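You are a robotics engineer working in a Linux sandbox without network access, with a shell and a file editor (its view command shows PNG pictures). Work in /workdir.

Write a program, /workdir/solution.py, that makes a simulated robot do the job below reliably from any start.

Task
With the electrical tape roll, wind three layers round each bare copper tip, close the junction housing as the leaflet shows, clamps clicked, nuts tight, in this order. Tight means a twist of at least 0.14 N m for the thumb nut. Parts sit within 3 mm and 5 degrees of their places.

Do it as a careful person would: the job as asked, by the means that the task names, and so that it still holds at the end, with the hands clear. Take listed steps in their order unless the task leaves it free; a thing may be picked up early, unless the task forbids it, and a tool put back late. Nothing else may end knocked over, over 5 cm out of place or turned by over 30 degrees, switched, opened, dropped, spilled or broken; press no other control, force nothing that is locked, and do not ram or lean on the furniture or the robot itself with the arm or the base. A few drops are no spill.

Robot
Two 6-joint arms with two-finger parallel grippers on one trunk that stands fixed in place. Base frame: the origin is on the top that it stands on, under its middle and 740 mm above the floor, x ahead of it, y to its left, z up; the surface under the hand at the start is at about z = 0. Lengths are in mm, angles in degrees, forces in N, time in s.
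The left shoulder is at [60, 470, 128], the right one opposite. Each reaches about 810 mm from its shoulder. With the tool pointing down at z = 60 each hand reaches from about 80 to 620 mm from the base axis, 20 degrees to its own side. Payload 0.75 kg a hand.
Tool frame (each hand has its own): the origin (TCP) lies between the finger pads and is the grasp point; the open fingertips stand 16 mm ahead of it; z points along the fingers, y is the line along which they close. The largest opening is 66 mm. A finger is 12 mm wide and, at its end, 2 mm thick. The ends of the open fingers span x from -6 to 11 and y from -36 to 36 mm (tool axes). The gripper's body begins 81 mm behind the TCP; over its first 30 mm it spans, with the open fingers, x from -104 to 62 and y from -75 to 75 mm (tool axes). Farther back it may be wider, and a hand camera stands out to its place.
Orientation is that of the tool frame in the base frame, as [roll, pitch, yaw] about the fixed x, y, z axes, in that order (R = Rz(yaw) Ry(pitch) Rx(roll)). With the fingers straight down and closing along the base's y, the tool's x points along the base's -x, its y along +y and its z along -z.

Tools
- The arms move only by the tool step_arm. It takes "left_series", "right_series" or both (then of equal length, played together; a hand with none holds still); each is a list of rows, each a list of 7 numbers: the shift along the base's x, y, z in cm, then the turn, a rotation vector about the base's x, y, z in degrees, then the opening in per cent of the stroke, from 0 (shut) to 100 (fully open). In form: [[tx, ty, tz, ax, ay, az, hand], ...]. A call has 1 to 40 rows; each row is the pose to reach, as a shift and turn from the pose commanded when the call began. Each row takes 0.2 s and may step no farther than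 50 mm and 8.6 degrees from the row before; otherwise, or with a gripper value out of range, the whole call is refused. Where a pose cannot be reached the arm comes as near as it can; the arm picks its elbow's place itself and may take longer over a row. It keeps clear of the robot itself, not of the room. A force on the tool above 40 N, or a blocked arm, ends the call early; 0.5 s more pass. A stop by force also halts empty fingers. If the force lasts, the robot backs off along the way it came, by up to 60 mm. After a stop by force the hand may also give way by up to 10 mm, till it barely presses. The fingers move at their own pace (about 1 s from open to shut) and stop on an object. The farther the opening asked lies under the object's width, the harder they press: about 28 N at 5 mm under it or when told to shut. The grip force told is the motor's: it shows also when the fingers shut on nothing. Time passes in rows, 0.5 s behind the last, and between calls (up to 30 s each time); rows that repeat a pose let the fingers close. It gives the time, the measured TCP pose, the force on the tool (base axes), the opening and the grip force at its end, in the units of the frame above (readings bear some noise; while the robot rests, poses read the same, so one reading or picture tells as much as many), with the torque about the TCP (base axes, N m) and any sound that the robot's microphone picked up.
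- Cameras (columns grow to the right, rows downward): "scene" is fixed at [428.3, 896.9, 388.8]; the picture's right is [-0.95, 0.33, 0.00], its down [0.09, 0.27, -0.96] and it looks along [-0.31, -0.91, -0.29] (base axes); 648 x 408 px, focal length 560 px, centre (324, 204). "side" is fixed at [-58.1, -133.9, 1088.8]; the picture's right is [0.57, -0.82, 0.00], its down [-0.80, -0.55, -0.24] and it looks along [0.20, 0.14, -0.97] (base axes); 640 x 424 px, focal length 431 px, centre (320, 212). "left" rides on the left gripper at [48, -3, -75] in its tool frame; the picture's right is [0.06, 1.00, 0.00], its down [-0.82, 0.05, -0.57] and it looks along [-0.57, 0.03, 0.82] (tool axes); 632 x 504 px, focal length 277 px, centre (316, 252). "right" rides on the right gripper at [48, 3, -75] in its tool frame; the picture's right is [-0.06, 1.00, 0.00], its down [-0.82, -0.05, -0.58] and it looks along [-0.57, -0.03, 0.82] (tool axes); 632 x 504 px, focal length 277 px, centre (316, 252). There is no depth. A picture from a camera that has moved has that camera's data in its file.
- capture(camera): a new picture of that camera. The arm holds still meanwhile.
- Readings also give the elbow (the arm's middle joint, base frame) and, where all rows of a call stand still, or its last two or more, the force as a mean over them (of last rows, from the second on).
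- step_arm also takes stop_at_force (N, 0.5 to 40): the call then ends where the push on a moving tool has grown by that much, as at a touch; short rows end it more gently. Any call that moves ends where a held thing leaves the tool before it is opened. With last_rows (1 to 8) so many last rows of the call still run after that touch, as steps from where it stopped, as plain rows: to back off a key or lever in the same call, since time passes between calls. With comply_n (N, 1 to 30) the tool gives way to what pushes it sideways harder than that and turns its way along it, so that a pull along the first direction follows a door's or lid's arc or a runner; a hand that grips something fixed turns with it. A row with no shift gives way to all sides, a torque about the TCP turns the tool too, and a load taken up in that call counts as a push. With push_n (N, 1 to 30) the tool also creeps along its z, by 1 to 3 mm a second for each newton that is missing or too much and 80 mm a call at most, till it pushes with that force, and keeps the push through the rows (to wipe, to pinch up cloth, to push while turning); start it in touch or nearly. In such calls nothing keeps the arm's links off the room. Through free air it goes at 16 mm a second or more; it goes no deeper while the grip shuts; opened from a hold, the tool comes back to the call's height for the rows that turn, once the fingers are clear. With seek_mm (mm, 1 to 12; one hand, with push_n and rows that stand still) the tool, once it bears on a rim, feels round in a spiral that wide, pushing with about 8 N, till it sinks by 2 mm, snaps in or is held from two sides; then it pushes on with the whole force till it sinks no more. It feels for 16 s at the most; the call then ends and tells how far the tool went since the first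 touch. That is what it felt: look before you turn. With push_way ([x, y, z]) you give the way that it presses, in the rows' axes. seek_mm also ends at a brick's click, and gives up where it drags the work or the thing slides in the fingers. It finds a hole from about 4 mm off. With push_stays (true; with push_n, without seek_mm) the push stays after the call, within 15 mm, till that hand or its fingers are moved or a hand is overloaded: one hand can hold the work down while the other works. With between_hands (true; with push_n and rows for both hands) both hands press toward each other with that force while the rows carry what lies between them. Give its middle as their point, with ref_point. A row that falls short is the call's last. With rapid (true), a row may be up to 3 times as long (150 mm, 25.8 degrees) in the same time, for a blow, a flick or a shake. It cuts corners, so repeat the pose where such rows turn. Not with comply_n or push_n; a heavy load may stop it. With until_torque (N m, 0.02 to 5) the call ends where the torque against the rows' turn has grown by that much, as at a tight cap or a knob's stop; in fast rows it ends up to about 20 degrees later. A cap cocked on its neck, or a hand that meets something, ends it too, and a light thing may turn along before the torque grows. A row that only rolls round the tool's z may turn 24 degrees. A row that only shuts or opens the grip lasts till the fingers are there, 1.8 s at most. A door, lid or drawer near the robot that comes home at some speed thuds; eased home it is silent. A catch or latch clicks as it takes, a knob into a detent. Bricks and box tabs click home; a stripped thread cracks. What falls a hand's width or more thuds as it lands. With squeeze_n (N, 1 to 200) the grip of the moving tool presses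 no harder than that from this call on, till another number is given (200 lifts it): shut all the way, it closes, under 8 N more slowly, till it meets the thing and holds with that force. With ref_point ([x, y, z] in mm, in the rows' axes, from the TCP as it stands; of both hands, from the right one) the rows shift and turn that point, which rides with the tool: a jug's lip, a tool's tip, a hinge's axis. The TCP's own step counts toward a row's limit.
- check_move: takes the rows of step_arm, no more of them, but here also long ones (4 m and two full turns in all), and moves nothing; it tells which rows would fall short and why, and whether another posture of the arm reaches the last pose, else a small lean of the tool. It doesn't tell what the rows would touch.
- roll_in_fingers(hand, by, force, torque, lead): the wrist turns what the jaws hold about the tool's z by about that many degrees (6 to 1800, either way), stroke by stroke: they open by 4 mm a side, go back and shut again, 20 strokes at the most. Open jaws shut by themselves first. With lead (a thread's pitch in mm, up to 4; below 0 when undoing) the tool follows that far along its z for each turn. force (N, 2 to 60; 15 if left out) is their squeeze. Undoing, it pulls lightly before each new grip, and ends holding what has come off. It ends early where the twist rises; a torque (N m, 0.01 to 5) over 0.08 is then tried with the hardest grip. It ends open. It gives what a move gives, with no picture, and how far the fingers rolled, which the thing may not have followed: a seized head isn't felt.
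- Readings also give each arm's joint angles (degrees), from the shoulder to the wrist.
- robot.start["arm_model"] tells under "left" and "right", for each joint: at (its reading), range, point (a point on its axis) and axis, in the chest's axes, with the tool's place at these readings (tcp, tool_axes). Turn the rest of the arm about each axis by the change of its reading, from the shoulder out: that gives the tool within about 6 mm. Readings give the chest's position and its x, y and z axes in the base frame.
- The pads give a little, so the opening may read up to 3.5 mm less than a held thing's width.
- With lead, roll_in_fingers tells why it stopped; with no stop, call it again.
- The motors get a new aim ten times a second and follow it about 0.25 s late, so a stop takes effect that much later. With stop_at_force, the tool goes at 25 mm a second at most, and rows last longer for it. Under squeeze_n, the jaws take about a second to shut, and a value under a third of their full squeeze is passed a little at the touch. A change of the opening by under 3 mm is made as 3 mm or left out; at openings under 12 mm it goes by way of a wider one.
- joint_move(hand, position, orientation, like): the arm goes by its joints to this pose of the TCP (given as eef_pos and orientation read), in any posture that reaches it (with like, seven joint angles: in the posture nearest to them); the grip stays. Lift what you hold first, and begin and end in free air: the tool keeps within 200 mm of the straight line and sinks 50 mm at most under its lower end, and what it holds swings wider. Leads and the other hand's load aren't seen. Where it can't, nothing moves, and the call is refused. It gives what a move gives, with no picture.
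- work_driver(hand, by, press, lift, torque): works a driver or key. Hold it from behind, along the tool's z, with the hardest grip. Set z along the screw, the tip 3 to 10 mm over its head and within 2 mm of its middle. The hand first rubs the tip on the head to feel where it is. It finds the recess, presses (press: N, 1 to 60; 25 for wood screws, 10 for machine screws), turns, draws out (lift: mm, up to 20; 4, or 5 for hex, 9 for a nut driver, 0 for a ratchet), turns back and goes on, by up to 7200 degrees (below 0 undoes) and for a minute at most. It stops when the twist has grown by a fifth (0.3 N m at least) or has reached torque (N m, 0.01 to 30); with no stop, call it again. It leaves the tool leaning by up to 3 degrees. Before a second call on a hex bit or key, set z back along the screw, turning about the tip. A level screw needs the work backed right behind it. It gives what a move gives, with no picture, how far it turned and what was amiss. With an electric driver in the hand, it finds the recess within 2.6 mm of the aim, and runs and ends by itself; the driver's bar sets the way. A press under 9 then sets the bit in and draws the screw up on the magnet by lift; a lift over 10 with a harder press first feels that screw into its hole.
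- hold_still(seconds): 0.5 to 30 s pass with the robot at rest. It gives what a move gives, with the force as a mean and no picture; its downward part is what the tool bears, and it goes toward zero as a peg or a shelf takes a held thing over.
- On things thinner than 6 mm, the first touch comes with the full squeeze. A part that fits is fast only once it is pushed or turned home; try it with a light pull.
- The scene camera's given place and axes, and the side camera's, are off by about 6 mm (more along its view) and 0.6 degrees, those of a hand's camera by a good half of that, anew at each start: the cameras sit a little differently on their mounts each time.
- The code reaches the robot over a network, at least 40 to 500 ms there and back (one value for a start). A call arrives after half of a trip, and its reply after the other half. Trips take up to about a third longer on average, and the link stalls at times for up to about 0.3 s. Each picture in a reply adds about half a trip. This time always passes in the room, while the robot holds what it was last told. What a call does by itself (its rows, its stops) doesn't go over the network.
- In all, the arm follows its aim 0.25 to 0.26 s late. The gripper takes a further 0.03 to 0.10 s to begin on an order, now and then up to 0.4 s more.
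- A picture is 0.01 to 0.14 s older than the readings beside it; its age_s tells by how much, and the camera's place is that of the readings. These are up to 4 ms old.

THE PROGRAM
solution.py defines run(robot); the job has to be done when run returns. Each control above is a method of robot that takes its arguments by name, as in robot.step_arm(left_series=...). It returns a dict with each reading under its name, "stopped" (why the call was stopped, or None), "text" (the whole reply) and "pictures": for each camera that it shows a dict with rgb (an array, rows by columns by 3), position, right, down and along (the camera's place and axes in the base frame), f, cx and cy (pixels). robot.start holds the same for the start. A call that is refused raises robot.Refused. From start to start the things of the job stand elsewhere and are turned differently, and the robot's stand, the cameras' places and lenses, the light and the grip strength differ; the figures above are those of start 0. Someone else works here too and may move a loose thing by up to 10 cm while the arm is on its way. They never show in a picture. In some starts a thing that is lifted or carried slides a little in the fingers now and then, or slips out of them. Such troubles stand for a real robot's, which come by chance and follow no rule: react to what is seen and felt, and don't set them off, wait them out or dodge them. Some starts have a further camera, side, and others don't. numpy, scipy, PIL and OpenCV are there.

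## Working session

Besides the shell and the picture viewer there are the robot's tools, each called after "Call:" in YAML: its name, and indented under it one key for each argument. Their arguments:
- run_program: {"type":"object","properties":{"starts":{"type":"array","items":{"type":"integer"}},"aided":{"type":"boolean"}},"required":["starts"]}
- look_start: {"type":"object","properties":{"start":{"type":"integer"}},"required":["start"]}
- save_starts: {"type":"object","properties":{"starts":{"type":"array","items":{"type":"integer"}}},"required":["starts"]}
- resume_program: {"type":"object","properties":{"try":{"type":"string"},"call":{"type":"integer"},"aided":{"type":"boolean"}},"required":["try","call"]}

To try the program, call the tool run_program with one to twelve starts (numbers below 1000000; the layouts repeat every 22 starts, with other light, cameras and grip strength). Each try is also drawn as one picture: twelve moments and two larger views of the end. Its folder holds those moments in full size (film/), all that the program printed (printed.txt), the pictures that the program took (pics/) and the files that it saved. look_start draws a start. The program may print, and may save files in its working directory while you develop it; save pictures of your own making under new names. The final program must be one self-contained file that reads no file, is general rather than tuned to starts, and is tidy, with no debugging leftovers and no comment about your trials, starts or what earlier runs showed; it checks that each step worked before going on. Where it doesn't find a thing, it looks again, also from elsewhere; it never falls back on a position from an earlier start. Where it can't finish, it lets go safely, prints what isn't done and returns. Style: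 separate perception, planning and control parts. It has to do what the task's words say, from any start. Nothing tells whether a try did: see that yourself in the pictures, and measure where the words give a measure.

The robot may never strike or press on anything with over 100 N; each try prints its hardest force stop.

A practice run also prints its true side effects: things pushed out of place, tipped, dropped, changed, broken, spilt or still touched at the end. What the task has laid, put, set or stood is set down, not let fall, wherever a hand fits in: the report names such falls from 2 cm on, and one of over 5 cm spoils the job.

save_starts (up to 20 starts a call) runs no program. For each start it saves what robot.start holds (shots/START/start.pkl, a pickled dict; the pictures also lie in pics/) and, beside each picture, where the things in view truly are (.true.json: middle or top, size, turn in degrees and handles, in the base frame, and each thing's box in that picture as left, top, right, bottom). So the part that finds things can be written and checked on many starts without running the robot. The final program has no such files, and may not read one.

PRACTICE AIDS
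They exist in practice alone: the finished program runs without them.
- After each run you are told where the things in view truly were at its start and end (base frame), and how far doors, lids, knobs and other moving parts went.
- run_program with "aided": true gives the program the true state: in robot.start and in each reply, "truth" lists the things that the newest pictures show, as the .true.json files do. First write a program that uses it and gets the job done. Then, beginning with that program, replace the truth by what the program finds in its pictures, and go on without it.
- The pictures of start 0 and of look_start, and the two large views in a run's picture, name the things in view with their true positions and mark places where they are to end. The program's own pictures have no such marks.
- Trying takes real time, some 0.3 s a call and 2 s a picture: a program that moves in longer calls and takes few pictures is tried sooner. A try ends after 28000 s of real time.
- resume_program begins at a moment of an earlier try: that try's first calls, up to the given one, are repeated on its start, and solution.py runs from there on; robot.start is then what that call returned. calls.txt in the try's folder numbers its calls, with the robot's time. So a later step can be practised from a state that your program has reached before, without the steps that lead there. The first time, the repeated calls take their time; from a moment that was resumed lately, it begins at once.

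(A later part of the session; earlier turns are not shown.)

```bash
cd /workdir && ls -la && ls src dev runs && wc -l src/*.py && cat build.sh
```

```text
total 124
drwxr-xr-x  9 agent agent  4096 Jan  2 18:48 .
drwxr-xr-x 22 root  root   4096 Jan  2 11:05 ..
drwxr-xr-x  2 agent agent  4096 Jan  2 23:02 __pycache__
-rwxr-xr-x  1 agent agent   164 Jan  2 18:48 build.sh
drwxr-xr-x  2 agent agent  4096 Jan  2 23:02 dev
drwxr-xr-x  2 agent agent  4096 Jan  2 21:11 pics
drwxr-xr-x 18 agent agent  4096 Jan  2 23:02 runs
drwxr-xr-x 24 agent agent  4096 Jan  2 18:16 shots
-rw-r--r--  1 agent agent 78439 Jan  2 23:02 solution.py
drwxr-xr-x  2 agent agent  4096 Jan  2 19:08 src
drwxr-xr-x  3 agent agent  4096 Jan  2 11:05 start0
-rw-r--r--  1 agent agent  1442 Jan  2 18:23 tools.py
dev:
P4.pkl
P4g.pkl
ba.py
base0.py
collect005.py
det.py
dims.py
ed.py
fing.pkl
fing.py
fric.py
geo.py
head.py
kin.pkl
kin.py
kin2.py
kin3.py
lib.py
plans.py
tmap.py
tri.py
x1.py
x2.py
x3.py
x4.py
x5.py
x6.py
x7.py

runs:
003_start0
004_start0
005_start0
005_start4
005_start9
006_start0
007_start22
007_start23
007_start24
008_start22
009_start25
010_start0
010_start25
011_start22
012_start24
013_start24

src:
00_geometry.py
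10_perception.py
14_parts.py
18_errors.py
20_planning.py
30_control.py
40_workbench.py
  151 src/00_geometry.py
  316 src/10_perception.py
  269 src/14_parts.py
   76 src/18_errors.py
  258 src/20_planning.py
  259 src/30_control.py
  253 src/40_workbench.py
 1582 total
#!/bin/bash
cd /workdir
if [ -z "$1" ]; then cat src/*.py > solution.py; else cat src/[0-8]*.py dev/head.py "$@" > solution.py; fi
python -m py_compile solution.py
```

```bash
cd /workdir && cat src/00_geometry.py src/10_perception.py
```

```text
"""Tape two wire joints, bend them flat and close their junction housing.

Lengths are in mm, angles in degrees, forces in N. Poses are in the base frame unless
said otherwise. The file has five parts: geometry, perception, planning, control, the job.
"""
import itertools
import re
from collections import namedtuple

import cv2
import numpy as np
from scipy.linalg import block_diag
from scipy.ndimage import gaussian_filter1d
from scipy.spatial.transform import Rotation


class Trouble(Exception):
    """A step could not be done."""


# ======================================================================================
# Geometry: poses, and the measures of the robot and of the things
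# ======================================================================================

X, Y, Z = np.eye(3)


def rot(vector):
    return Rotation.from_rotvec(np.asarray(vector, float), degrees=True).as_matrix()


def rotvec(matrix):
    return Rotation.from_matrix(matrix).as_rotvec(degrees=True)


def unit(vectors):
    return vectors / np.maximum(np.linalg.norm(vectors, axis=-1, keepdims=True), 1e-9)


def wrap(angle, period=360.0):
    return (angle + period / 2) % period - period / 2


def bearing(vector):
    return np.degrees(np.arctan2(vector[1], vector[0]))


def pointing_down(yaw=0.0, pitch=0.0):
    """Tool axes with the fingers down. At yaw 0 the hand's camera looks along +x, and a
    positive pitch turns it further down."""
    return rot(Z * yaw) @ rot(Y * pitch) @ np.diag([-1.0, 1.0, -1.0])


class Pose:
    def __init__(self, p=(0, 0, 0), R=np.eye(3)):
        self.p = np.array(p, float)
        self.R = np.array(R, float)

    def __matmul__(self, other):
        return Pose(self(other.p), self.R @ other.R)

    def __call__(self, points):
        return np.asarray(points, float) @ self.R.T + self.p

    def inv(self):
        return Pose(-self.R.T @ self.p, self.R.T)

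    def shifted(self, shift):
        return Pose(self.p + shift, self.R)

    def moved(self, twist):
        """Shifted by twist[:3] and turned about its own origin by twist[3:]."""
        return Pose(self.p + twist[:3], rot(twist[3:]) @ self.R)

    def twist_to(self, other):
        return np.r_[other.p - self.p, rotvec(other.R @ self.R.T)]

    @property
    def yaw(self):
        return bearing(self.R[:, 0])


def lying(x, y, yaw=0.0, z=0.0):
    return Pose((x, y, z), rot(Z * yaw))


class Chain:
    """Kinematics of one arm: waist, shoulder, elbow, forearm roll, wrist pitch, tool roll."""

    UPPER_ARM, FOREARM, HAND = 305.94, 300.0, 199.7
    LOW = np.array([-172.0, -88.0, 14.0, -172.0, 12.0, -171.0])
    HIGH = np.array([172.0, 79.0, 172.0, 172.0, 123.0, 171.0])

    def __init__(self, side):
        self.shoulder = np.array([60.0, 470.0 * side, 128.0])

    def joints(self, pose):
        a, b = self.UPPER_ARM, self.FOREARM
        wrist = pose.p - self.HAND * pose.R[:, 2] - self.shoulder
        elbow = np.arccos(np.clip((wrist @ wrist - a * a - b * b) / (2 * a * b), -1, 1))
        lean = (np.arctan2(np.hypot(*wrist[:2]), wrist[2])
                - np.arctan2(b * np.sin(elbow), a + b * np.cos(elbow)))
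        waist, lean, elbow = bearing(wrist), np.degrees(lean), np.degrees(elbow)
        m = (rot(Z * waist) @ rot(Y * (lean + elbow))).T @ pose.R
        return np.r_[waist, lean, elbow, bearing(m[:, 2]),
                     np.degrees(np.arccos(np.clip(m[2, 2], -1, 1))),
                     bearing((-m[2, 0], m[2, 1]))]

    def links(self, q):
        """The tool's pose, and each joint's axis and a point on it."""
        waist = rot(Z * q[0])
        upper, fore = waist @ rot(Y * q[1]), waist @ rot(Y * (q[1] + q[2]))
        rolled = fore @ rot(Z * q[3])
        tool = rolled @ rot(Y * q[4]) @ rot(Z * q[5])
        elbow = self.shoulder + self.UPPER_ARM * upper[:, 2]
        wrist = elbow + self.FOREARM * fore[:, 2]
        axes = np.array([Z, waist[:, 1], waist[:, 1], fore[:, 2], rolled[:, 1], tool[:, 2]])
        points = np.array([self.shoulder, self.shoulder, elbow, wrist, wrist, wrist])
        return Pose(wrist + self.HAND * tool[:, 2], tool), axes, points

    def pose(self, q):
        return self.links(q)[0]

    def jacobian(self, q):
        """The tool's twist for one degree of each joint."""
        tool, axes, points = self.links(q)
        return np.vstack([np.radians(np.cross(axes, tool.p - points)).T, axes.T])

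    def gravity(self, q):
        """The torque of the arm's weight on each joint, in N m."""
        tool, axes, points = self.links(q)
        masses = [((points[1] + points[2]) / 2, 0.8, 1), ((points[2] + points[3]) / 2, 0.75, 2),
                  (points[3] + 80 * tool.R[:, 2], 0.9, 5)]
        return np.array([sum(axes[i] @ np.cross(at - points[i], -9.81e-3 * kg * Z)
                             for at, kg, last in masses if i <= last) for i in range(6)])

    def margin(self, q):
        """How many degrees the joints stay within their limits; negative if out of reach."""
        return min((q - self.LOW).min(), (self.HIGH - q).min())


# The housing's frame lies on the table under its middle, with y along the lead.
BOARD = np.array([60.0, 160.0, 11.9])          # half width, half length, height
BOX = np.array([40.0, 75.0, 47.6])
BOX_INSIDE = np.array([36.4, 71.45])
STUD_Y, STUD_TOP = 64.0, 58.5
PIN_X, PIN_Y, PIN_TOP = 12.0, 112.5, 22.8
JOINT_PIVOT = np.array([-14.0, 45.0, 24.0])    # the other one lies opposite
JOINT_LENGTH, COPPER_LENGTH = 78.0, 12.5

FINGERTIP = 16.2                               # ahead of the TCP


# ======================================================================================
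# Perception
# ======================================================================================

def sample(image, pixels):
    pixels = np.asarray(pixels, np.float32)
    return cv2.remap(image, pixels[..., 0], pixels[..., 1], cv2.INTER_LINEAR,
                     borderMode=cv2.BORDER_REPLICATE)


def soft_step(value, at, width):
    return 0.5 + 0.5 * np.tanh((value - at) / width)


def table_colour(picture):
    """The colour of the green table top: that of the greenest part of the picture."""
    pixels = cv2.blur(np.asarray(picture["rgb"], np.float32), (5, 5))[::4, ::4].reshape(-1, 3)
    pixels = pixels[pixels.mean(1) > 0.5 * np.percentile(pixels.mean(1), 80)]
    logs = np.log(pixels + 8)
    greenness = logs[:, 1] - 0.7 * logs[:, 0] - 0.3 * logs[:, 2]
    return np.median(pixels[greenness > np.percentile(greenness, 95) - 0.06], axis=0)


class View:
    """A picture, with the pose of the tool that carried the camera and the camera's mount.
    Its colours are balanced on the table top, which this camera shows in the colour `table`."""

    TABLE = np.array([98.0, 122.0, 108.0])

    def __init__(self, picture, table, tool, mount, gap, posture):
        self.rgb = np.asarray(picture["rgb"])
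        self.f = picture["f"]
        self.centre = np.array([picture["cx"], picture["cy"]]) - 0.5
        self.size = np.array(self.rgb.shape[1::-1])
        self.tool, self.mount, self.gap, self.posture = tool, mount, gap, posture
        colour = cv2.GaussianBlur(self.rgb.astype(np.float32), (0, 0), 0.6)
        self.colour = colour * (self.TABLE / table).astype(np.float32)
        self.grey = self.colour.mean(2)
        logs = np.log(self.colour + 8)
        self.redness = logs[..., 0] - logs[..., 1]
        yellowness = (logs[..., 0] + logs[..., 1]) / 2 - logs[..., 2]
        self.yellow = soft_step(yellowness - 1.3 * np.maximum(self.redness, 0), 0.36, 0.15)
        self.brown = soft_step(self.redness, 0.05, 0.06)
        self.not_table = soft_step(self.redness, -0.115, 0.035)
        self.hidden = np.zeros(self.grey.shape, np.float32)

    @property
    def camera(self):
        return self.tool @ self.mount

    def pixels(self, in_camera):
        return self.f * in_camera[..., :2] / np.maximum(in_camera[..., 2:], 1e-3) + self.centre

    def project(self, points):
        return self.pixels(self.camera.inv()(points))

    def on_plane(self, pixels, z):
        rays = (np.asarray(pixels, float) - self.centre) / self.f
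        rays = np.concatenate([rays, np.ones_like(rays[..., :1])], -1) @ self.camera.R.T
        return self.camera.p + rays * (z - self.camera.p[2]) / np.minimum(rays[..., 2:], -1e-3)

    def shows(self, pixels, border=3):
        inside = ((pixels > border) & (pixels < self.size - 1 - border)).all(-1)
        flat = np.clip(pixels, -10, 2000).reshape(-1, pixels.shape[-2], 2)
        return inside & (sample(self.hidden, flat).reshape(inside.shape) < 0.1)

    def hide(self, corners_in_camera, grow=3):
        """Leave the picture of a convex body out of all searches."""
        hull = cv2.convexHull(np.clip(self.pixels(corners_in_camera), -4000, 4000).astype(np.int32))
        cv2.fillConvexPoly(self.hidden, hull, 1.0)
        cv2.polylines(self.hidden, [hull], True, 1.0, 2 * grow + 1)

    def hide_fingers(self):
        self.hidden[:] = 0
        for part, side in itertools.product(FINGER_PARTS, (1, -1)):
            self.hide(self.mount.inv()((part + Y * self.gap / 2) * (1, side, 1)))


# ---- Fitting the edges of a known shape to a picture

Edges = namedtuple("Edges", "points tangents outward")
Fit = namedtuple("Fit", "x information support count")


def line(a, b, outward, count):
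    a, b = np.asarray(a, float), np.asarray(b, float)
    steps = (np.arange(count)[:, None] + 0.5) / count
    return Edges(a + steps * (b - a), np.tile(unit(b - a), (count, 1)),
                 np.tile(np.asarray(outward, float), (count, 1)))


def polygon(corners, z, spacing):
    """The edges of a level polygon whose corners run anticlockwise."""
    corners = np.c_[np.asarray(corners, float), np.full(len(corners), z)]
    return joined(line(a, b, unit(np.cross(b - a, Z)), max(2, int(np.linalg.norm(b - a) / spacing)))
                  for a, b in zip(corners, np.roll(corners, -1, 0)))


def rectangle(x, y, z, spacing):
    return polygon([(x, y), (-x, y), (-x, -y), (x, -y)], z, spacing)


def circle(centre, radius, count):
    angles = np.linspace(0, 2 * np.pi, count, endpoint=False)
    outward = np.c_[np.cos(angles), np.sin(angles), np.zeros(count)]
    return Edges(np.asarray(centre, float) + radius * outward, np.cross(Z, outward), outward)


def joined(parts):
    return Edges(*map(np.concatenate, zip(*parts)))


def subset(edges, keep):
    return Edges(*(part[keep] for part in edges))


def facing(edges, eye):
    return ((eye - edges.points) * edges.outward).sum(1) > 0


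def hits(points, eye, boxes, since):
    """Whether the lines from the points (0) to the eye (1) meet a box beyond `since`."""
    rays = eye - points
    rays = np.where(np.abs(rays) < 1e-9, 1e-9, rays)
    hit = np.zeros(len(rays), bool)
    for low, high in boxes:
        a, b = (np.add(low, 0.1) - points) / rays, (np.subtract(high, 0.1) - points) / rays
        hit |= np.maximum(a, b).min(1) > np.maximum(np.minimum(a, b).max(1), since)
    return hit


def unblocked(edges, eye, boxes):
    """The edges that none of the boxes (low corner, high corner) hides from the eye."""
    return subset(edges, ~hits(edges.points, eye, boxes, 0))


def silhouette(edges, eye, boxes):
    """Those of the boxes' edges that have the background on one side."""
    aside = unit(np.cross(edges.tangents, eye - edges.points))
    one, other = (hits(edges.points + k * aside, eye, boxes, -np.inf) for k in (0.5, -0.5))
    return subset(edges._replace(outward=np.where(one[:, None], -aside, aside)), one != other)


def prism(corners, low, high, spacing):
    return joined([polygon(corners, low, spacing), polygon(corners, high, spacing)]
                  + [line((*each, low), (*each, high), unit(np.array([*each, 0.0])),
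                          max(2, int((high - low) / spacing))) for each in corners])


def drum_outline(radius, half_height, eye):
    near, far = np.sign(eye[2]) * half_height * Z, -np.sign(eye[2]) * half_height * Z
    top, foot = circle(near, radius, 60), circle(far, radius, 60)
    return joined([subset(top, ~facing(top, eye)), subset(foot, facing(foot, eye))])


def placed(pose, edges):
    return Edges(pose(edges.points), edges.tangents @ pose.R.T, edges.outward @ pose.R.T)


def in_picture(view, pose, edges):
    """The edges' pixels, and there the directions along them and outward across them."""
    pixels = view.pixels(pose(edges.points))
    along = unit(view.pixels(pose(edges.points + 0.1 * edges.tangents)) - pixels)
    across = along[:, ::-1] * (-1, 1)
    out = view.pixels(pose(edges.points + 0.1 * edges.outward)) - pixels
    return pixels, along, across * np.where((across * out).sum(1) < 0, -1, 1)[:, None]


def match_edges(view, pose, edges, reach, inside):
    """Search across each edge for its picture: for a fall of the image `inside` on the way
    out if that is given, else for any change of colour."""
    pixels, along, across = in_picture(view, pose, edges)
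    steps = np.arange(-reach - 0.5, reach + 0.51, 0.5)
    strips = np.clip(pixels[:, None] + steps[:, None] * across[:, None], -10, 2000)
    profile = sum(sample(view.colour if inside is None else inside,
                         strips + k * along[:, None]) for k in (-1, 0, 1)) / 3
    slope = gaussian_filter1d(profile, max(1.2, reach / 10), axis=1, order=1)
    score = np.linalg.norm(slope, axis=2) / 1.5 if inside is None else -slope / 0.02
    score = score * view.shows(strips)
    best = score[:, 1:-1].argmax(1) + 1
    left, peak, right = (score[np.arange(len(best)), best + k] for k in (-1, 0, 1))
    offset = steps[best] + 0.25 * (left - right) / np.minimum(left - 2 * peak + right, -1e-6)
    seen = (pose(edges.points)[:, 2] > 15) & view.shows(pixels[None])[0]
    found = seen & (peak > 1) & (peak >= left) & (peak >= right)
    return seen, found, pixels + offset[:, None] * across, across


def fit_shape(view, place, spread, stages, x=None):
    """Fit the parameters x of a shape's pose in the camera, place(x), with the prior
    covariance `spread` about zero. A stage is (edges for an eye, reach in pixels, inside)."""
    prior = np.linalg.inv(spread)
    x = np.zeros(len(prior)) if x is None else np.array(x, float)
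    failed = Fit(x, np.zeros_like(prior), 0.0, 0)
    for shape, reach, inside in stages:
        edges = shape(place(x).inv().p)
        if len(edges.points) < 8:
            return failed
        seen, found, pixels, across = match_edges(view, place(x), edges, reach, inside)
        if found.sum() < 8:
            return failed
        points, pixels, across = edges.points[found], pixels[found], across[found]

        def misses(at):
            return ((view.pixels(place(at)(points)) - pixels) * across).sum(1)

        noise = max(0.45, reach / 6)
        for scale in (3, 2, 1, 1):
            miss = misses(x)
            slope = np.array([(misses(x + step) - miss) / 0.01 for step in 0.01 * np.eye(len(x))])
            weight = 1 / (noise ** 2 + (miss / scale) ** 2)
            information = slope * weight @ slope.T / 4
            x = x - np.linalg.solve(information + prior, slope * weight @ miss / 4 + prior @ x)
    close = int((np.abs(misses(x)) < 0.8).sum())
    return Fit(x, information, close / seen.sum(), close)


def spread_of(*sigmas):
    return np.diag(np.square(np.array(sigmas, float)))


# ---- The hand's camera against the fingers

# Outline of a finger in the tool frame, with y counted outward from its pad:
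# two points, the direction out of the finger, and the number of samples.
FINGER_LINES = [((8.93, 2.29, 16.23), (18.95, 23.04, -32.66), (0, 1, 0.4), 24),
                ((-1.76, 0.21, 13.4), (-23.91, 6.42, -47.21), (-0.3, -1, 0), 24),
                ((8.41, -0.04, 16.27), (0.67, -0.11, 16.15), (0, -1, 0.2), 10),
                ((9.56, 7.84, -55.03), (-2.98, 7.34, -55.27), (0, 1, 0), 12)]
FINGER_PARTS = [np.array([(-1, 0, 16.2), (9, 0, 16.2), (-1, 2.3, 16.2), (9, 2.3, 16.2),
                          (-24, 6.4, -47), (19, 6.4, -47), (19, 23, -33), (19, 30, -47),
                          (-24, 30, -47)]),
                np.array(list(itertools.product((-28, 26), (5, 45), (-42, -62))))]


def finger_edges(gap, lines):
    one = joined(line(*each) for each in lines)
    one = one._replace(points=one.points + Y * gap / 2)
    return joined([one, Edges(*(part * (1, -1, 1) for part in one))])


def fit_mount(views):
    """The camera's pose in the tool frame, from the open fingers' outline in several views."""
    view = views[0]
    view.hidden[:] = 0
    darkness = -0.5 * np.log(np.median([each.grey for each in views], axis=0) + 10)
    flanks = finger_edges(view.gap, FINGER_LINES[:2])
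    outline = finger_edges(view.gap, FINGER_LINES)
    brightness = np.exp(-2 * darkness) / -100
    stages = ([(lambda eye: flanks, reach, darkness) for reach in (30, 20, 10)]
              + [(lambda eye: outline, 8, darkness)]
              + [(lambda eye: outline, reach, brightness) for reach in (4, 3, 2)])
    fit = fit_shape(view, lambda x: view.mount.moved(x).inv(),
                    spread_of(3, 3, 3, 0.35, 0.35, 0.35), stages)
    return view.mount.moved(fit.x), fit


# ---- The housing

BOARD_TOP = rectangle(*BOARD, 4)
BOARD_FOOT = rectangle(*BOARD[:2], 0, 4)
HOUSING_EDGES = joined([BOARD_TOP, BOARD_FOOT, rectangle(*BOX[:2], BOARD[2], 3)])
RIM_EDGES = joined([rectangle(*BOX, 3), rectangle(*BOX_INSIDE, BOX[2], 3)])
HOUSING_BODIES = [(BOARD * (-1, -1, 0), BOARD)] + [
    (np.minimum(a, b), np.maximum(a, b)) for s in (1, -1) for a, b in (
        ((s * BOX_INSIDE[0], -BOX[1], 0), BOX * (s, 1, 1)),
        ((-BOX[0], s * BOX_INSIDE[1], 0), BOX * (1, s, 1)))]
COVER_BODIES = [((-BOX[0], -BOX[1], 0), BOX + Z * 3.3), ((-15, -29.5, 0), (15, 29.5, BOX[2] + 20))]
STUD_TOPS = joined(circle((0, y, STUD_TOP), 2.9, 20) for y in (-STUD_Y, STUD_Y))


def fit_tool_to_housing(view, housing, spread, covered=False):
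    """The twist from the view's tool pose to the one from which the housing looks so."""
    edges = joined([HOUSING_EDGES, STUD_TOPS if covered else RIM_EDGES])
    bodies = HOUSING_BODIES + (COVER_BODIES if covered else [])

    def board_outline(eye):
        return unblocked(joined([subset(BOARD_TOP, ~facing(BOARD_TOP, eye)),
                                 subset(BOARD_FOOT, facing(BOARD_FOOT, eye))]), eye, bodies)

    sigmas = np.sqrt(np.diag(spread))
    reach = 3 * view.f * np.hypot(np.radians(sigmas[3:].max()),
                                  sigmas[:3].max() / view.camera.p[2])
    stages = [(board_outline, r, view.brown) for r in (45, 30, 15, 8) if r < 1.6 * reach]
    stages += [(lambda eye: unblocked(edges, eye, bodies), r, None) for r in (5, 3, 2)]
    return fit_shape(view, lambda x: (view.tool.moved(x) @ view.mount).inv() @ housing,
                     spread, stages)


def top_view(view, image, z, grid):
    """An image of the view as seen from above on the level z, and where it is known."""
    in_camera = view.camera.inv()(np.dstack([*grid, np.full(grid[0].shape, z)]))
    pixels = np.clip(view.pixels(in_camera), -10, 2000)
    return sample(image, pixels), view.shows(pixels) & (in_camera[..., 2] > 20)


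def find_housing(view):
    """The rough pose of the wooden board with the box on it, and how well it matches."""
    cell = 4.0
    xs, ys = np.arange(-250, 750, cell), np.arange(-800, 800, cell)
    woody, known = top_view(view, view.brown, BOARD[2], np.meshgrid(xs, ys))
    evidence = ((2 * woody - 1) * known).astype(np.float32)
    offsets = np.dstack(np.meshgrid(*[np.arange(-50, 51) * cell] * 2))
    best = (-np.inf, None)
    for yaw in range(-90, 90, 4):
        local = np.abs(offsets @ rot(Z * yaw)[:2, :2])
        board = (local < BOARD[:2]).all(2)
        bare = board & ~(local < BOX[:2] + 8).all(2)
        around = (local < BOARD[:2] + 20).all(2) & ~board
        score = cv2.filter2D(evidence, -1, (bare / bare.sum() - around / around.sum()) / 2,
                             borderType=cv2.BORDER_CONSTANT)
        row, column = np.unravel_index(score.argmax(), score.shape)
        if score.max() > best[0]:
            best = (score.max(), lying(xs[column], ys[row], yaw))
    return best
```

```bash
cd /workdir && cat src/14_parts.py src/18_errors.py
```

```text
# ---- The loose parts. A part's frame lies in its middle, with z up as it is fitted.

def turns(step):
    return [lying(0, 0, yaw) for yaw in range(0, 360, step)]


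class Kind:
    """half: half the size. symmetries: the turns that make no difference.
    rests: the ways in which it may lie on a level top."""

    symmetries = turns(15) + [turn @ Pose(R=rot(X * 180)) for turn in turns(15)]
    rests = [np.eye(3)]

    def resting(self, x, y, yaw, rest, level=0.0):
        return Pose((x, y, level + np.abs(rest[2]) @ self.half), rot(Z * yaw) @ rest)

    def blocks(self):
        """Boxes about the part's middle that hold it, each as its far upper corner."""
        return [self.half]


class Roll(Kind):
    name, half = "tape roll", np.array([24.5, 24.5, 8.5])
    CORE = (17.35, 18.9)

    def outline(self, eye):
        return drum_outline(self.half[0], self.half[2], eye)

    def core(self, eye):
        inner, outer = (circle(np.sign(eye[2]) * self.half[2] * Z, r, 60) for r in self.CORE)
        return joined([inner._replace(outward=-inner.outward), outer])

    def looks(self, view):
        return np.maximum(view.not_table, soft_step(-view.grey, -32, 8))

    def stages(self, view, reaches, held, scale):
        if held:
            stages = [(self.core, reach, 2.5 * view.redness) for reach in reaches]
        else:
            stages = [(self.outline, reach, self.looks(view)) for reach in reaches]
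        if scale < 1.8:
            return stages + [(self.outline, 2, None)]
        return stages + [(self.core, 3, 2.5 * view.redness),
                         (lambda eye: joined([self.core(eye), self.outline(eye)]), 2, None)]


class Nut(Kind):
    name, half = "thumb nut", np.array([10.7, 10.7, 8.0])
    rests = [np.eye(3), rot(X * 90)]
    FACE, BORE = 10.25, 3.1

    def outline(self, eye):
        return drum_outline(self.half[0], self.half[2] - 0.5, eye)

    def bore(self, eye):
        edges = circle(np.sign(eye[2]) * self.half[2] * Z, self.BORE, 30)
        return edges._replace(outward=-edges.outward)

    def face(self, eye):
        return joined([circle(np.sign(eye[2]) * self.half[2] * Z, self.FACE, 50), self.bore(eye)])

    def outline_and_bore(self, eye):
        return joined([drum_outline(self.FACE + 0.15, self.half[2] - 0.15, eye), self.bore(eye)])

    def looks(self, view):
        return np.maximum(view.yellow, soft_step(view.grey, 215, 15))

    def stages(self, view, reaches, held, scale):
        if held:
            brass = np.sqrt(np.maximum(view.colour[..., 0] - view.colour[..., 2], 0) + 4) / 8
            return ([(self.outline, reach, brass) for reach in reaches]
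                    + [(self.outline_and_bore, reach, brass) for reach in (3, 2)])
        stages = [(self.outline, reach, self.looks(view)) for reach in reaches]
        if scale < 1.6:
            return stages + [(self.outline, 2, None)]
        return stages + [(self.face, reach, view.grey / 100) for reach in (3, 2)]


class Clamp(Kind):
    name, half = "lead clamp", np.array([20.0, 8.0, 10.0])
    symmetries = turns(180)
    rests = [rot(X * angle) for angle in (0, 90, -90, 180)]
    GROOVE, HOLE = (3.6, -3.4), 2.9
    BODIES = [((-20, -8, GROOVE[1]), (20, 8, 10)),
              ((-20, -8, -10), (-GROOVE[0], 8, 0)), ((GROOVE[0], -8, -10), (20, 8, 0))]
    EDGES = placed(Pose(R=rot(90 * X)), prism(
        [(20, 10), (-20, 10), (-20, -10), (-GROOVE[0], -10), (-GROOVE[0], GROOVE[1]), GROOVE,
         (GROOVE[0], -10), (20, -10)], -8, 8, 1.3))

    def outline(self, eye):
        return silhouette(self.EDGES, eye, self.BODIES)

    def details(self, eye):
        holes = [circle((x, 0, 10 * np.sign(eye[2])), self.HOLE, 16) for x in (-PIN_X, PIN_X)]
        return joined([unblocked(self.EDGES, eye, self.BODIES)]
                      + (holes if abs(unit(eye)[2]) > 0.5 else []))

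    def looks(self, view):
        return view.yellow

    def stages(self, view, reaches, held, scale):
        return ([(self.outline, reach, view.yellow) for reach in reaches]
                + [(self.details, 2, None)])


class Cover(Kind):
    name, half = "cover", np.array([40.0, 75.0, 10.0])
    symmetries = turns(180)
    PLATE, HANDLE, LABEL, HOLE = 3.3, (15.0, 29.5), (12.05, 26.05), 3.9
    BODIES = [(-half, (40, 75, PLATE - 10)), ((-HANDLE[0], -HANDLE[1], -10), (*HANDLE, 10))]
    TOP, FOOT = rectangle(40, 75, PLATE - 10, 2.5), rectangle(40, 75, -10, 2.5)

    def blocks(self):
        return [np.array(high) for _, high in self.BODIES]

    def label(self, eye):
        return rectangle(*self.LABEL, 9.8, 1.5)

    def outline(self, eye):
        return unblocked(joined([subset(self.TOP, ~facing(self.TOP, eye)),
                                 subset(self.FOOT, facing(self.FOOT, eye))]), eye, self.BODIES[1:])

    def details(self, eye):
        holes = [circle((0, y, self.PLATE - 10), self.HOLE, 16) for y in (-STUD_Y, STUD_Y)]
        return unblocked(joined([self.label(eye), self.TOP, *holes]), eye, self.BODIES[1:])

    def looks(self, view):
        return view.not_table

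    def stages(self, view, reaches, held, scale):
        return ([(self.label, reach, view.yellow) for reach in reaches]
                + [(self.outline, reach, view.not_table) for reach in (() if held else (10, 5))]
                + [(self.details, reach, None) for reach in (3, 2)])


ROLL, NUT, CLAMP, COVER = Roll(), Nut(), Clamp(), Cover()


def fit_part(view, kind, guess, spread, held=False):
    """The pose of a part near the guess, and the fit. `spread` is the guess's covariance."""
    camera = view.camera.inv()
    scale = view.f / np.linalg.norm(camera(guess.p))
    slack = 3.5 * scale * np.sqrt(spread.diagonal()[:3].max())
    reaches = [r for r in (28, 18, 10, 6, 4) if r < max(slack, 6.5)]
    fit = fit_shape(view, lambda x: camera @ guess.moved(x), spread,
                    kind.stages(view, reaches, held, scale))
    return guess.moved(fit.x), fit


def hide_part(view, kind, pose, grow=3):
    in_camera = view.camera.inv() @ pose
    points = in_camera(kind.outline(in_camera.inv().p).points)
    if len(points) > 2 and points[:, 2].min() > 5:
        view.hide(points, grow)


TABLE_CELL = 2.0
TABLE_GRID = np.meshgrid(np.arange(-150, 620, TABLE_CELL), np.arange(-720, 720, TABLE_CELL))
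Sighting = namedtuple("Sighting", "score kind pose")


def roll_guesses(view, level_at):
    solid, known = top_view(view, ROLL.looks(view), 2 * ROLL.half[2], TABLE_GRID)
    radius = np.hypot(*np.meshgrid(*[np.arange(-18, 19) * TABLE_CELL] * 2))
    ring, bare = (radius > 18) & (radius < 24), (radius < 9) | ((radius > 28) & (radius < 35))
    score = cv2.filter2D(((solid - 0.5) * known).astype(np.float32), -1,
                         ring / ring.sum() - bare / bare.sum())
    for row, column in np.argwhere((score == cv2.dilate(score, np.ones((21, 21)))) & (score > 0.3)):
        x, y = TABLE_GRID[0][row, column], TABLE_GRID[1][row, column]
        yield [(ROLL, ROLL.resting(x, y, 0, np.eye(3), level_at((x, y, 0))))]


def yellow_guesses(view, level_at):
    """For each yellow patch, the parts that it might belong to."""
    mask = cv2.morphologyEx(((NUT.looks(view) > 0.5) & (view.hidden == 0)).astype(np.uint8),
                            cv2.MORPH_CLOSE, np.ones((3, 3), np.uint8))
    count, labels, stats, middles = cv2.connectedComponentsWithStats(mask)
    for i in np.flatnonzero(stats[1:, cv2.CC_STAT_AREA] > 50) + 1:
        level = level_at(view.on_plane(middles[i], 20))
        points = view.on_plane(np.argwhere(labels == i)[:, ::-1], level + 9)
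        middle = points.mean(0)
        seen = view.camera.inv()(middle)
        area = len(points) * (seen[2] / view.f) ** 2 * unit(seen)[2]
        yaw = bearing(np.linalg.eigh(np.cov(points[:, :2].T))[1][:, 1])
        guesses = []
        if 170 < area < 650:
            guesses.append((NUT, NUT.resting(*middle[:2], 0, np.eye(3), level)))
        if 430 < area < 1600:
            guesses += [(CLAMP, CLAMP.resting(*middle[:2], yaw, rest, level))
                        for rest in CLAMP.rests]
        if 400 < area < 1700:
            x, y, _ = view.on_plane(middles[i], level + 20)
            guesses.append((COVER, COVER.resting(x, y, yaw + 90, np.eye(3), level)))
        yield guesses


def table_around(view, kind, pose):
    """The share of bare table in a ring round the part."""
    ring = circle(pose.p * (1, 1, 0), np.hypot(*kind.half[:2]) + 14, 40).points
    pixels = view.project(ring)[None]
    return 1 - np.mean(np.r_[sample(view.not_table, pixels)[view.shows(pixels)], 1.0])


def outline_contrast(view, kind, pose):
    """By how much the picture looks more like the part just inside its outline than outside."""
    in_camera = view.camera.inv() @ pose
    pixels, _, across = in_picture(view, in_camera, kind.outline(in_camera.inv().p))
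    offset = max(3.0, 2 * view.f / np.linalg.norm(in_camera.p))
    inside, outside = (np.clip(pixels + k * across, -10, 2000)[None] for k in (-offset, offset))
    image, seen = kind.looks(view), view.shows(inside) & view.shows(outside)
    step = (sample(image, inside) - sample(image, outside)) * seen
    return float(step.sum() / max(seen.sum(), 0.7 * seen.size, 1))


def detect_parts(view, level_at):
    """The loose parts that the view shows. level_at(point) is the height of the top there."""
    sightings = []
    for guesses in itertools.chain(roll_guesses(view, level_at), yellow_guesses(view, level_at)):
        fitted = []
        for kind, guess in guesses:
            distance = np.linalg.norm(guess.p - view.camera.p)
            if distance > 520 or level_at(guess.p) == 0 and table_around(view, kind, guess) < 0.3:
                continue
            pose, fit = fit_part(view, kind, guess, spread_of(4, 4, 2, 0.7, 0.7, 10))
            if fit.support > 0.55 and fit.count > 30:
                score = fit.support * outline_contrast(view, kind, pose) * (1.2 - distance / 1500)
                fitted.append(Sighting(score, kind, pose))
        sightings += sorted((s for s in fitted if s.score > 0.4), key=lambda s: -s.score)[:1]
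    return sightings


class TableMap:
    """What else is on the table: slim things such as leads, which are low, and broad ones
    ahead of the robot's feet such as the cards, which rise with a slope."""

    LOW_HEIGHT, TALL_SLOPE, FEET_END = 9.0, np.radians(68), 175.0

    def __init__(self):
        self.weight, self.covered = np.zeros((2, *TABLE_GRID[0].shape), np.float32)
        self.to_low = self.to_tall = np.full(TABLE_GRID[0].shape, 1000, np.float32)

    def add(self, view):
        """Take in a view in which the known things are hidden."""
        evidence, known = top_view(view, view.not_table, 3, TABLE_GRID)
        x, y, z = view.camera.p
        weight = known * (1e5 / ((TABLE_GRID[0] - x) ** 2 + (TABLE_GRID[1] - y) ** 2 + z * z)) ** 3
        self.weight += weight
        self.covered += weight * evidence

    def settle(self):
        _, labels, stats, _ = cv2.connectedComponentsWithStats(
            (self.covered > 0.45 * self.weight).astype(np.uint8))
        low = ((labels > 0) & (stats[labels, cv2.CC_STAT_AREA] > 40)).astype(np.uint8)
        tall = low * (TABLE_GRID[0] > self.FEET_END)
        for operation, cells in ((cv2.MORPH_CLOSE, 5), (cv2.MORPH_OPEN, 25), (cv2.MORPH_CLOSE, 61)):
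            tall = cv2.morphologyEx(tall, operation, np.ones((cells, cells), np.uint8))
        self.to_low = TABLE_CELL * cv2.distanceTransform(1 - low, cv2.DIST_L2, 5)
        self.to_tall = TABLE_CELL * (cv2.distanceTransform(1 - tall, cv2.DIST_L2, 5)
                                     - cv2.distanceTransform(tall, cv2.DIST_L2, 5))

    def distance(self, points):
        cells = (points[None, :, :2] - (TABLE_GRID[0][0, 0], TABLE_GRID[1][0, 0])) / TABLE_CELL
        heights = points[:, 2]
        low = np.hypot(sample(self.to_low, cells)[0], np.maximum(heights - self.LOW_HEIGHT, 0))
        tall = (sample(self.to_tall, cells)[0] * np.sin(self.TALL_SLOPE)
                + heights * np.cos(self.TALL_SLOPE))
        return min(low.min(), tall.min())


# ---- Where the hands truly are

class ArmErrors:
    """Learns how far the tool truly lies from its reading, as a Gaussian process over the
    joint angles, from views of the housing."""

    BASE = np.array([10.0, 10.0, 3.0, 1.0, 1.0, 2.5])
    LOCAL = np.array([0.6, 0.6, 0.5, 0.15, 0.15, 0.15])
    NOISE = np.array([0.2, 0.2, 0.2, 0.05, 0.05, 0.05])

    def __init__(self, chain):
        self.chain = chain
        self.postures, self.features, self.tools, self.noises = [], [], [], []

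    def features_at(self, q):
        tool, jacobian = self.chain.pose(q), self.chain.jacobian(q)
        base = np.eye(6)
        base[:3, 3:] = np.radians(np.cross(np.eye(3), tool.p - self.chain.shoulder)).T
        return np.hstack([2 * jacobian, base * self.BASE,
                          np.kron(np.eye(2), tool.R) * (1.5, 1.5, 1.5, 0.7, 0.7, 0.7),
                          jacobian * self.chain.gravity(q) * (0, 0.3, 0.5, 2, 2, 2),
                          0.7 * jacobian * np.sin(np.radians(q)),
                          0.7 * jacobian * np.cos(np.radians(q))])

    def covariance_with(self, q, features):
        near = np.exp(-0.5 * np.square((np.array(self.postures) - q) / 18).sum(1))
        return (features @ np.vstack(self.features).T
                + np.kron(near, np.diag(self.LOCAL ** 2)))

    def add(self, q, tool, information):
        self.postures.append(q)
        self.features.append(self.features_at(q))
        self.tools.append(tool)
        self.noises.append(np.linalg.inv(information + 1e-4 * np.eye(6)) + np.diag(self.NOISE ** 2))
        self.solve()

    def change_frame(self, change):
        self.tools = [change @ tool for tool in self.tools]
        self.solve()

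    def solve(self):
        joint = np.vstack([self.covariance_with(*each)
                           for each in zip(self.postures, self.features)])
        self.inverse = np.linalg.inv(joint + block_diag(*self.noises))
        self.weights = self.inverse @ np.concatenate(
            [self.chain.pose(q).twist_to(tool) for q, tool in zip(self.postures, self.tools)])

    def shoulder(self):
        """Where the arm's shoulder seems to be."""
        shift = np.vstack(self.features)[:, 6:9].T @ self.weights * self.BASE[:3]
        return self.chain.shoulder + shift

    def twist(self, q):
        if not self.postures:
            return np.zeros(6)
        return self.covariance_with(q, self.features_at(q)) @ self.weights

    def spread(self, q):
        features = self.features_at(q)
        spread = features @ features.T + np.diag(self.LOCAL ** 2 + self.NOISE ** 2)
        if self.postures:
            shared = self.covariance_with(q, features)
            spread -= shared @ self.inverse @ shared.T
        return spread

    def true_pose(self, q):
        return self.chain.pose(q).moved(self.twist(q))

    def joints_for(self, pose, rounds=3):
        """The joint readings at which the tool truly has this pose."""
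        q = self.chain.joints(pose)
        for _ in range(rounds):
            q = self.chain.joints(pose.moved(-self.twist(q)))
        return q
```

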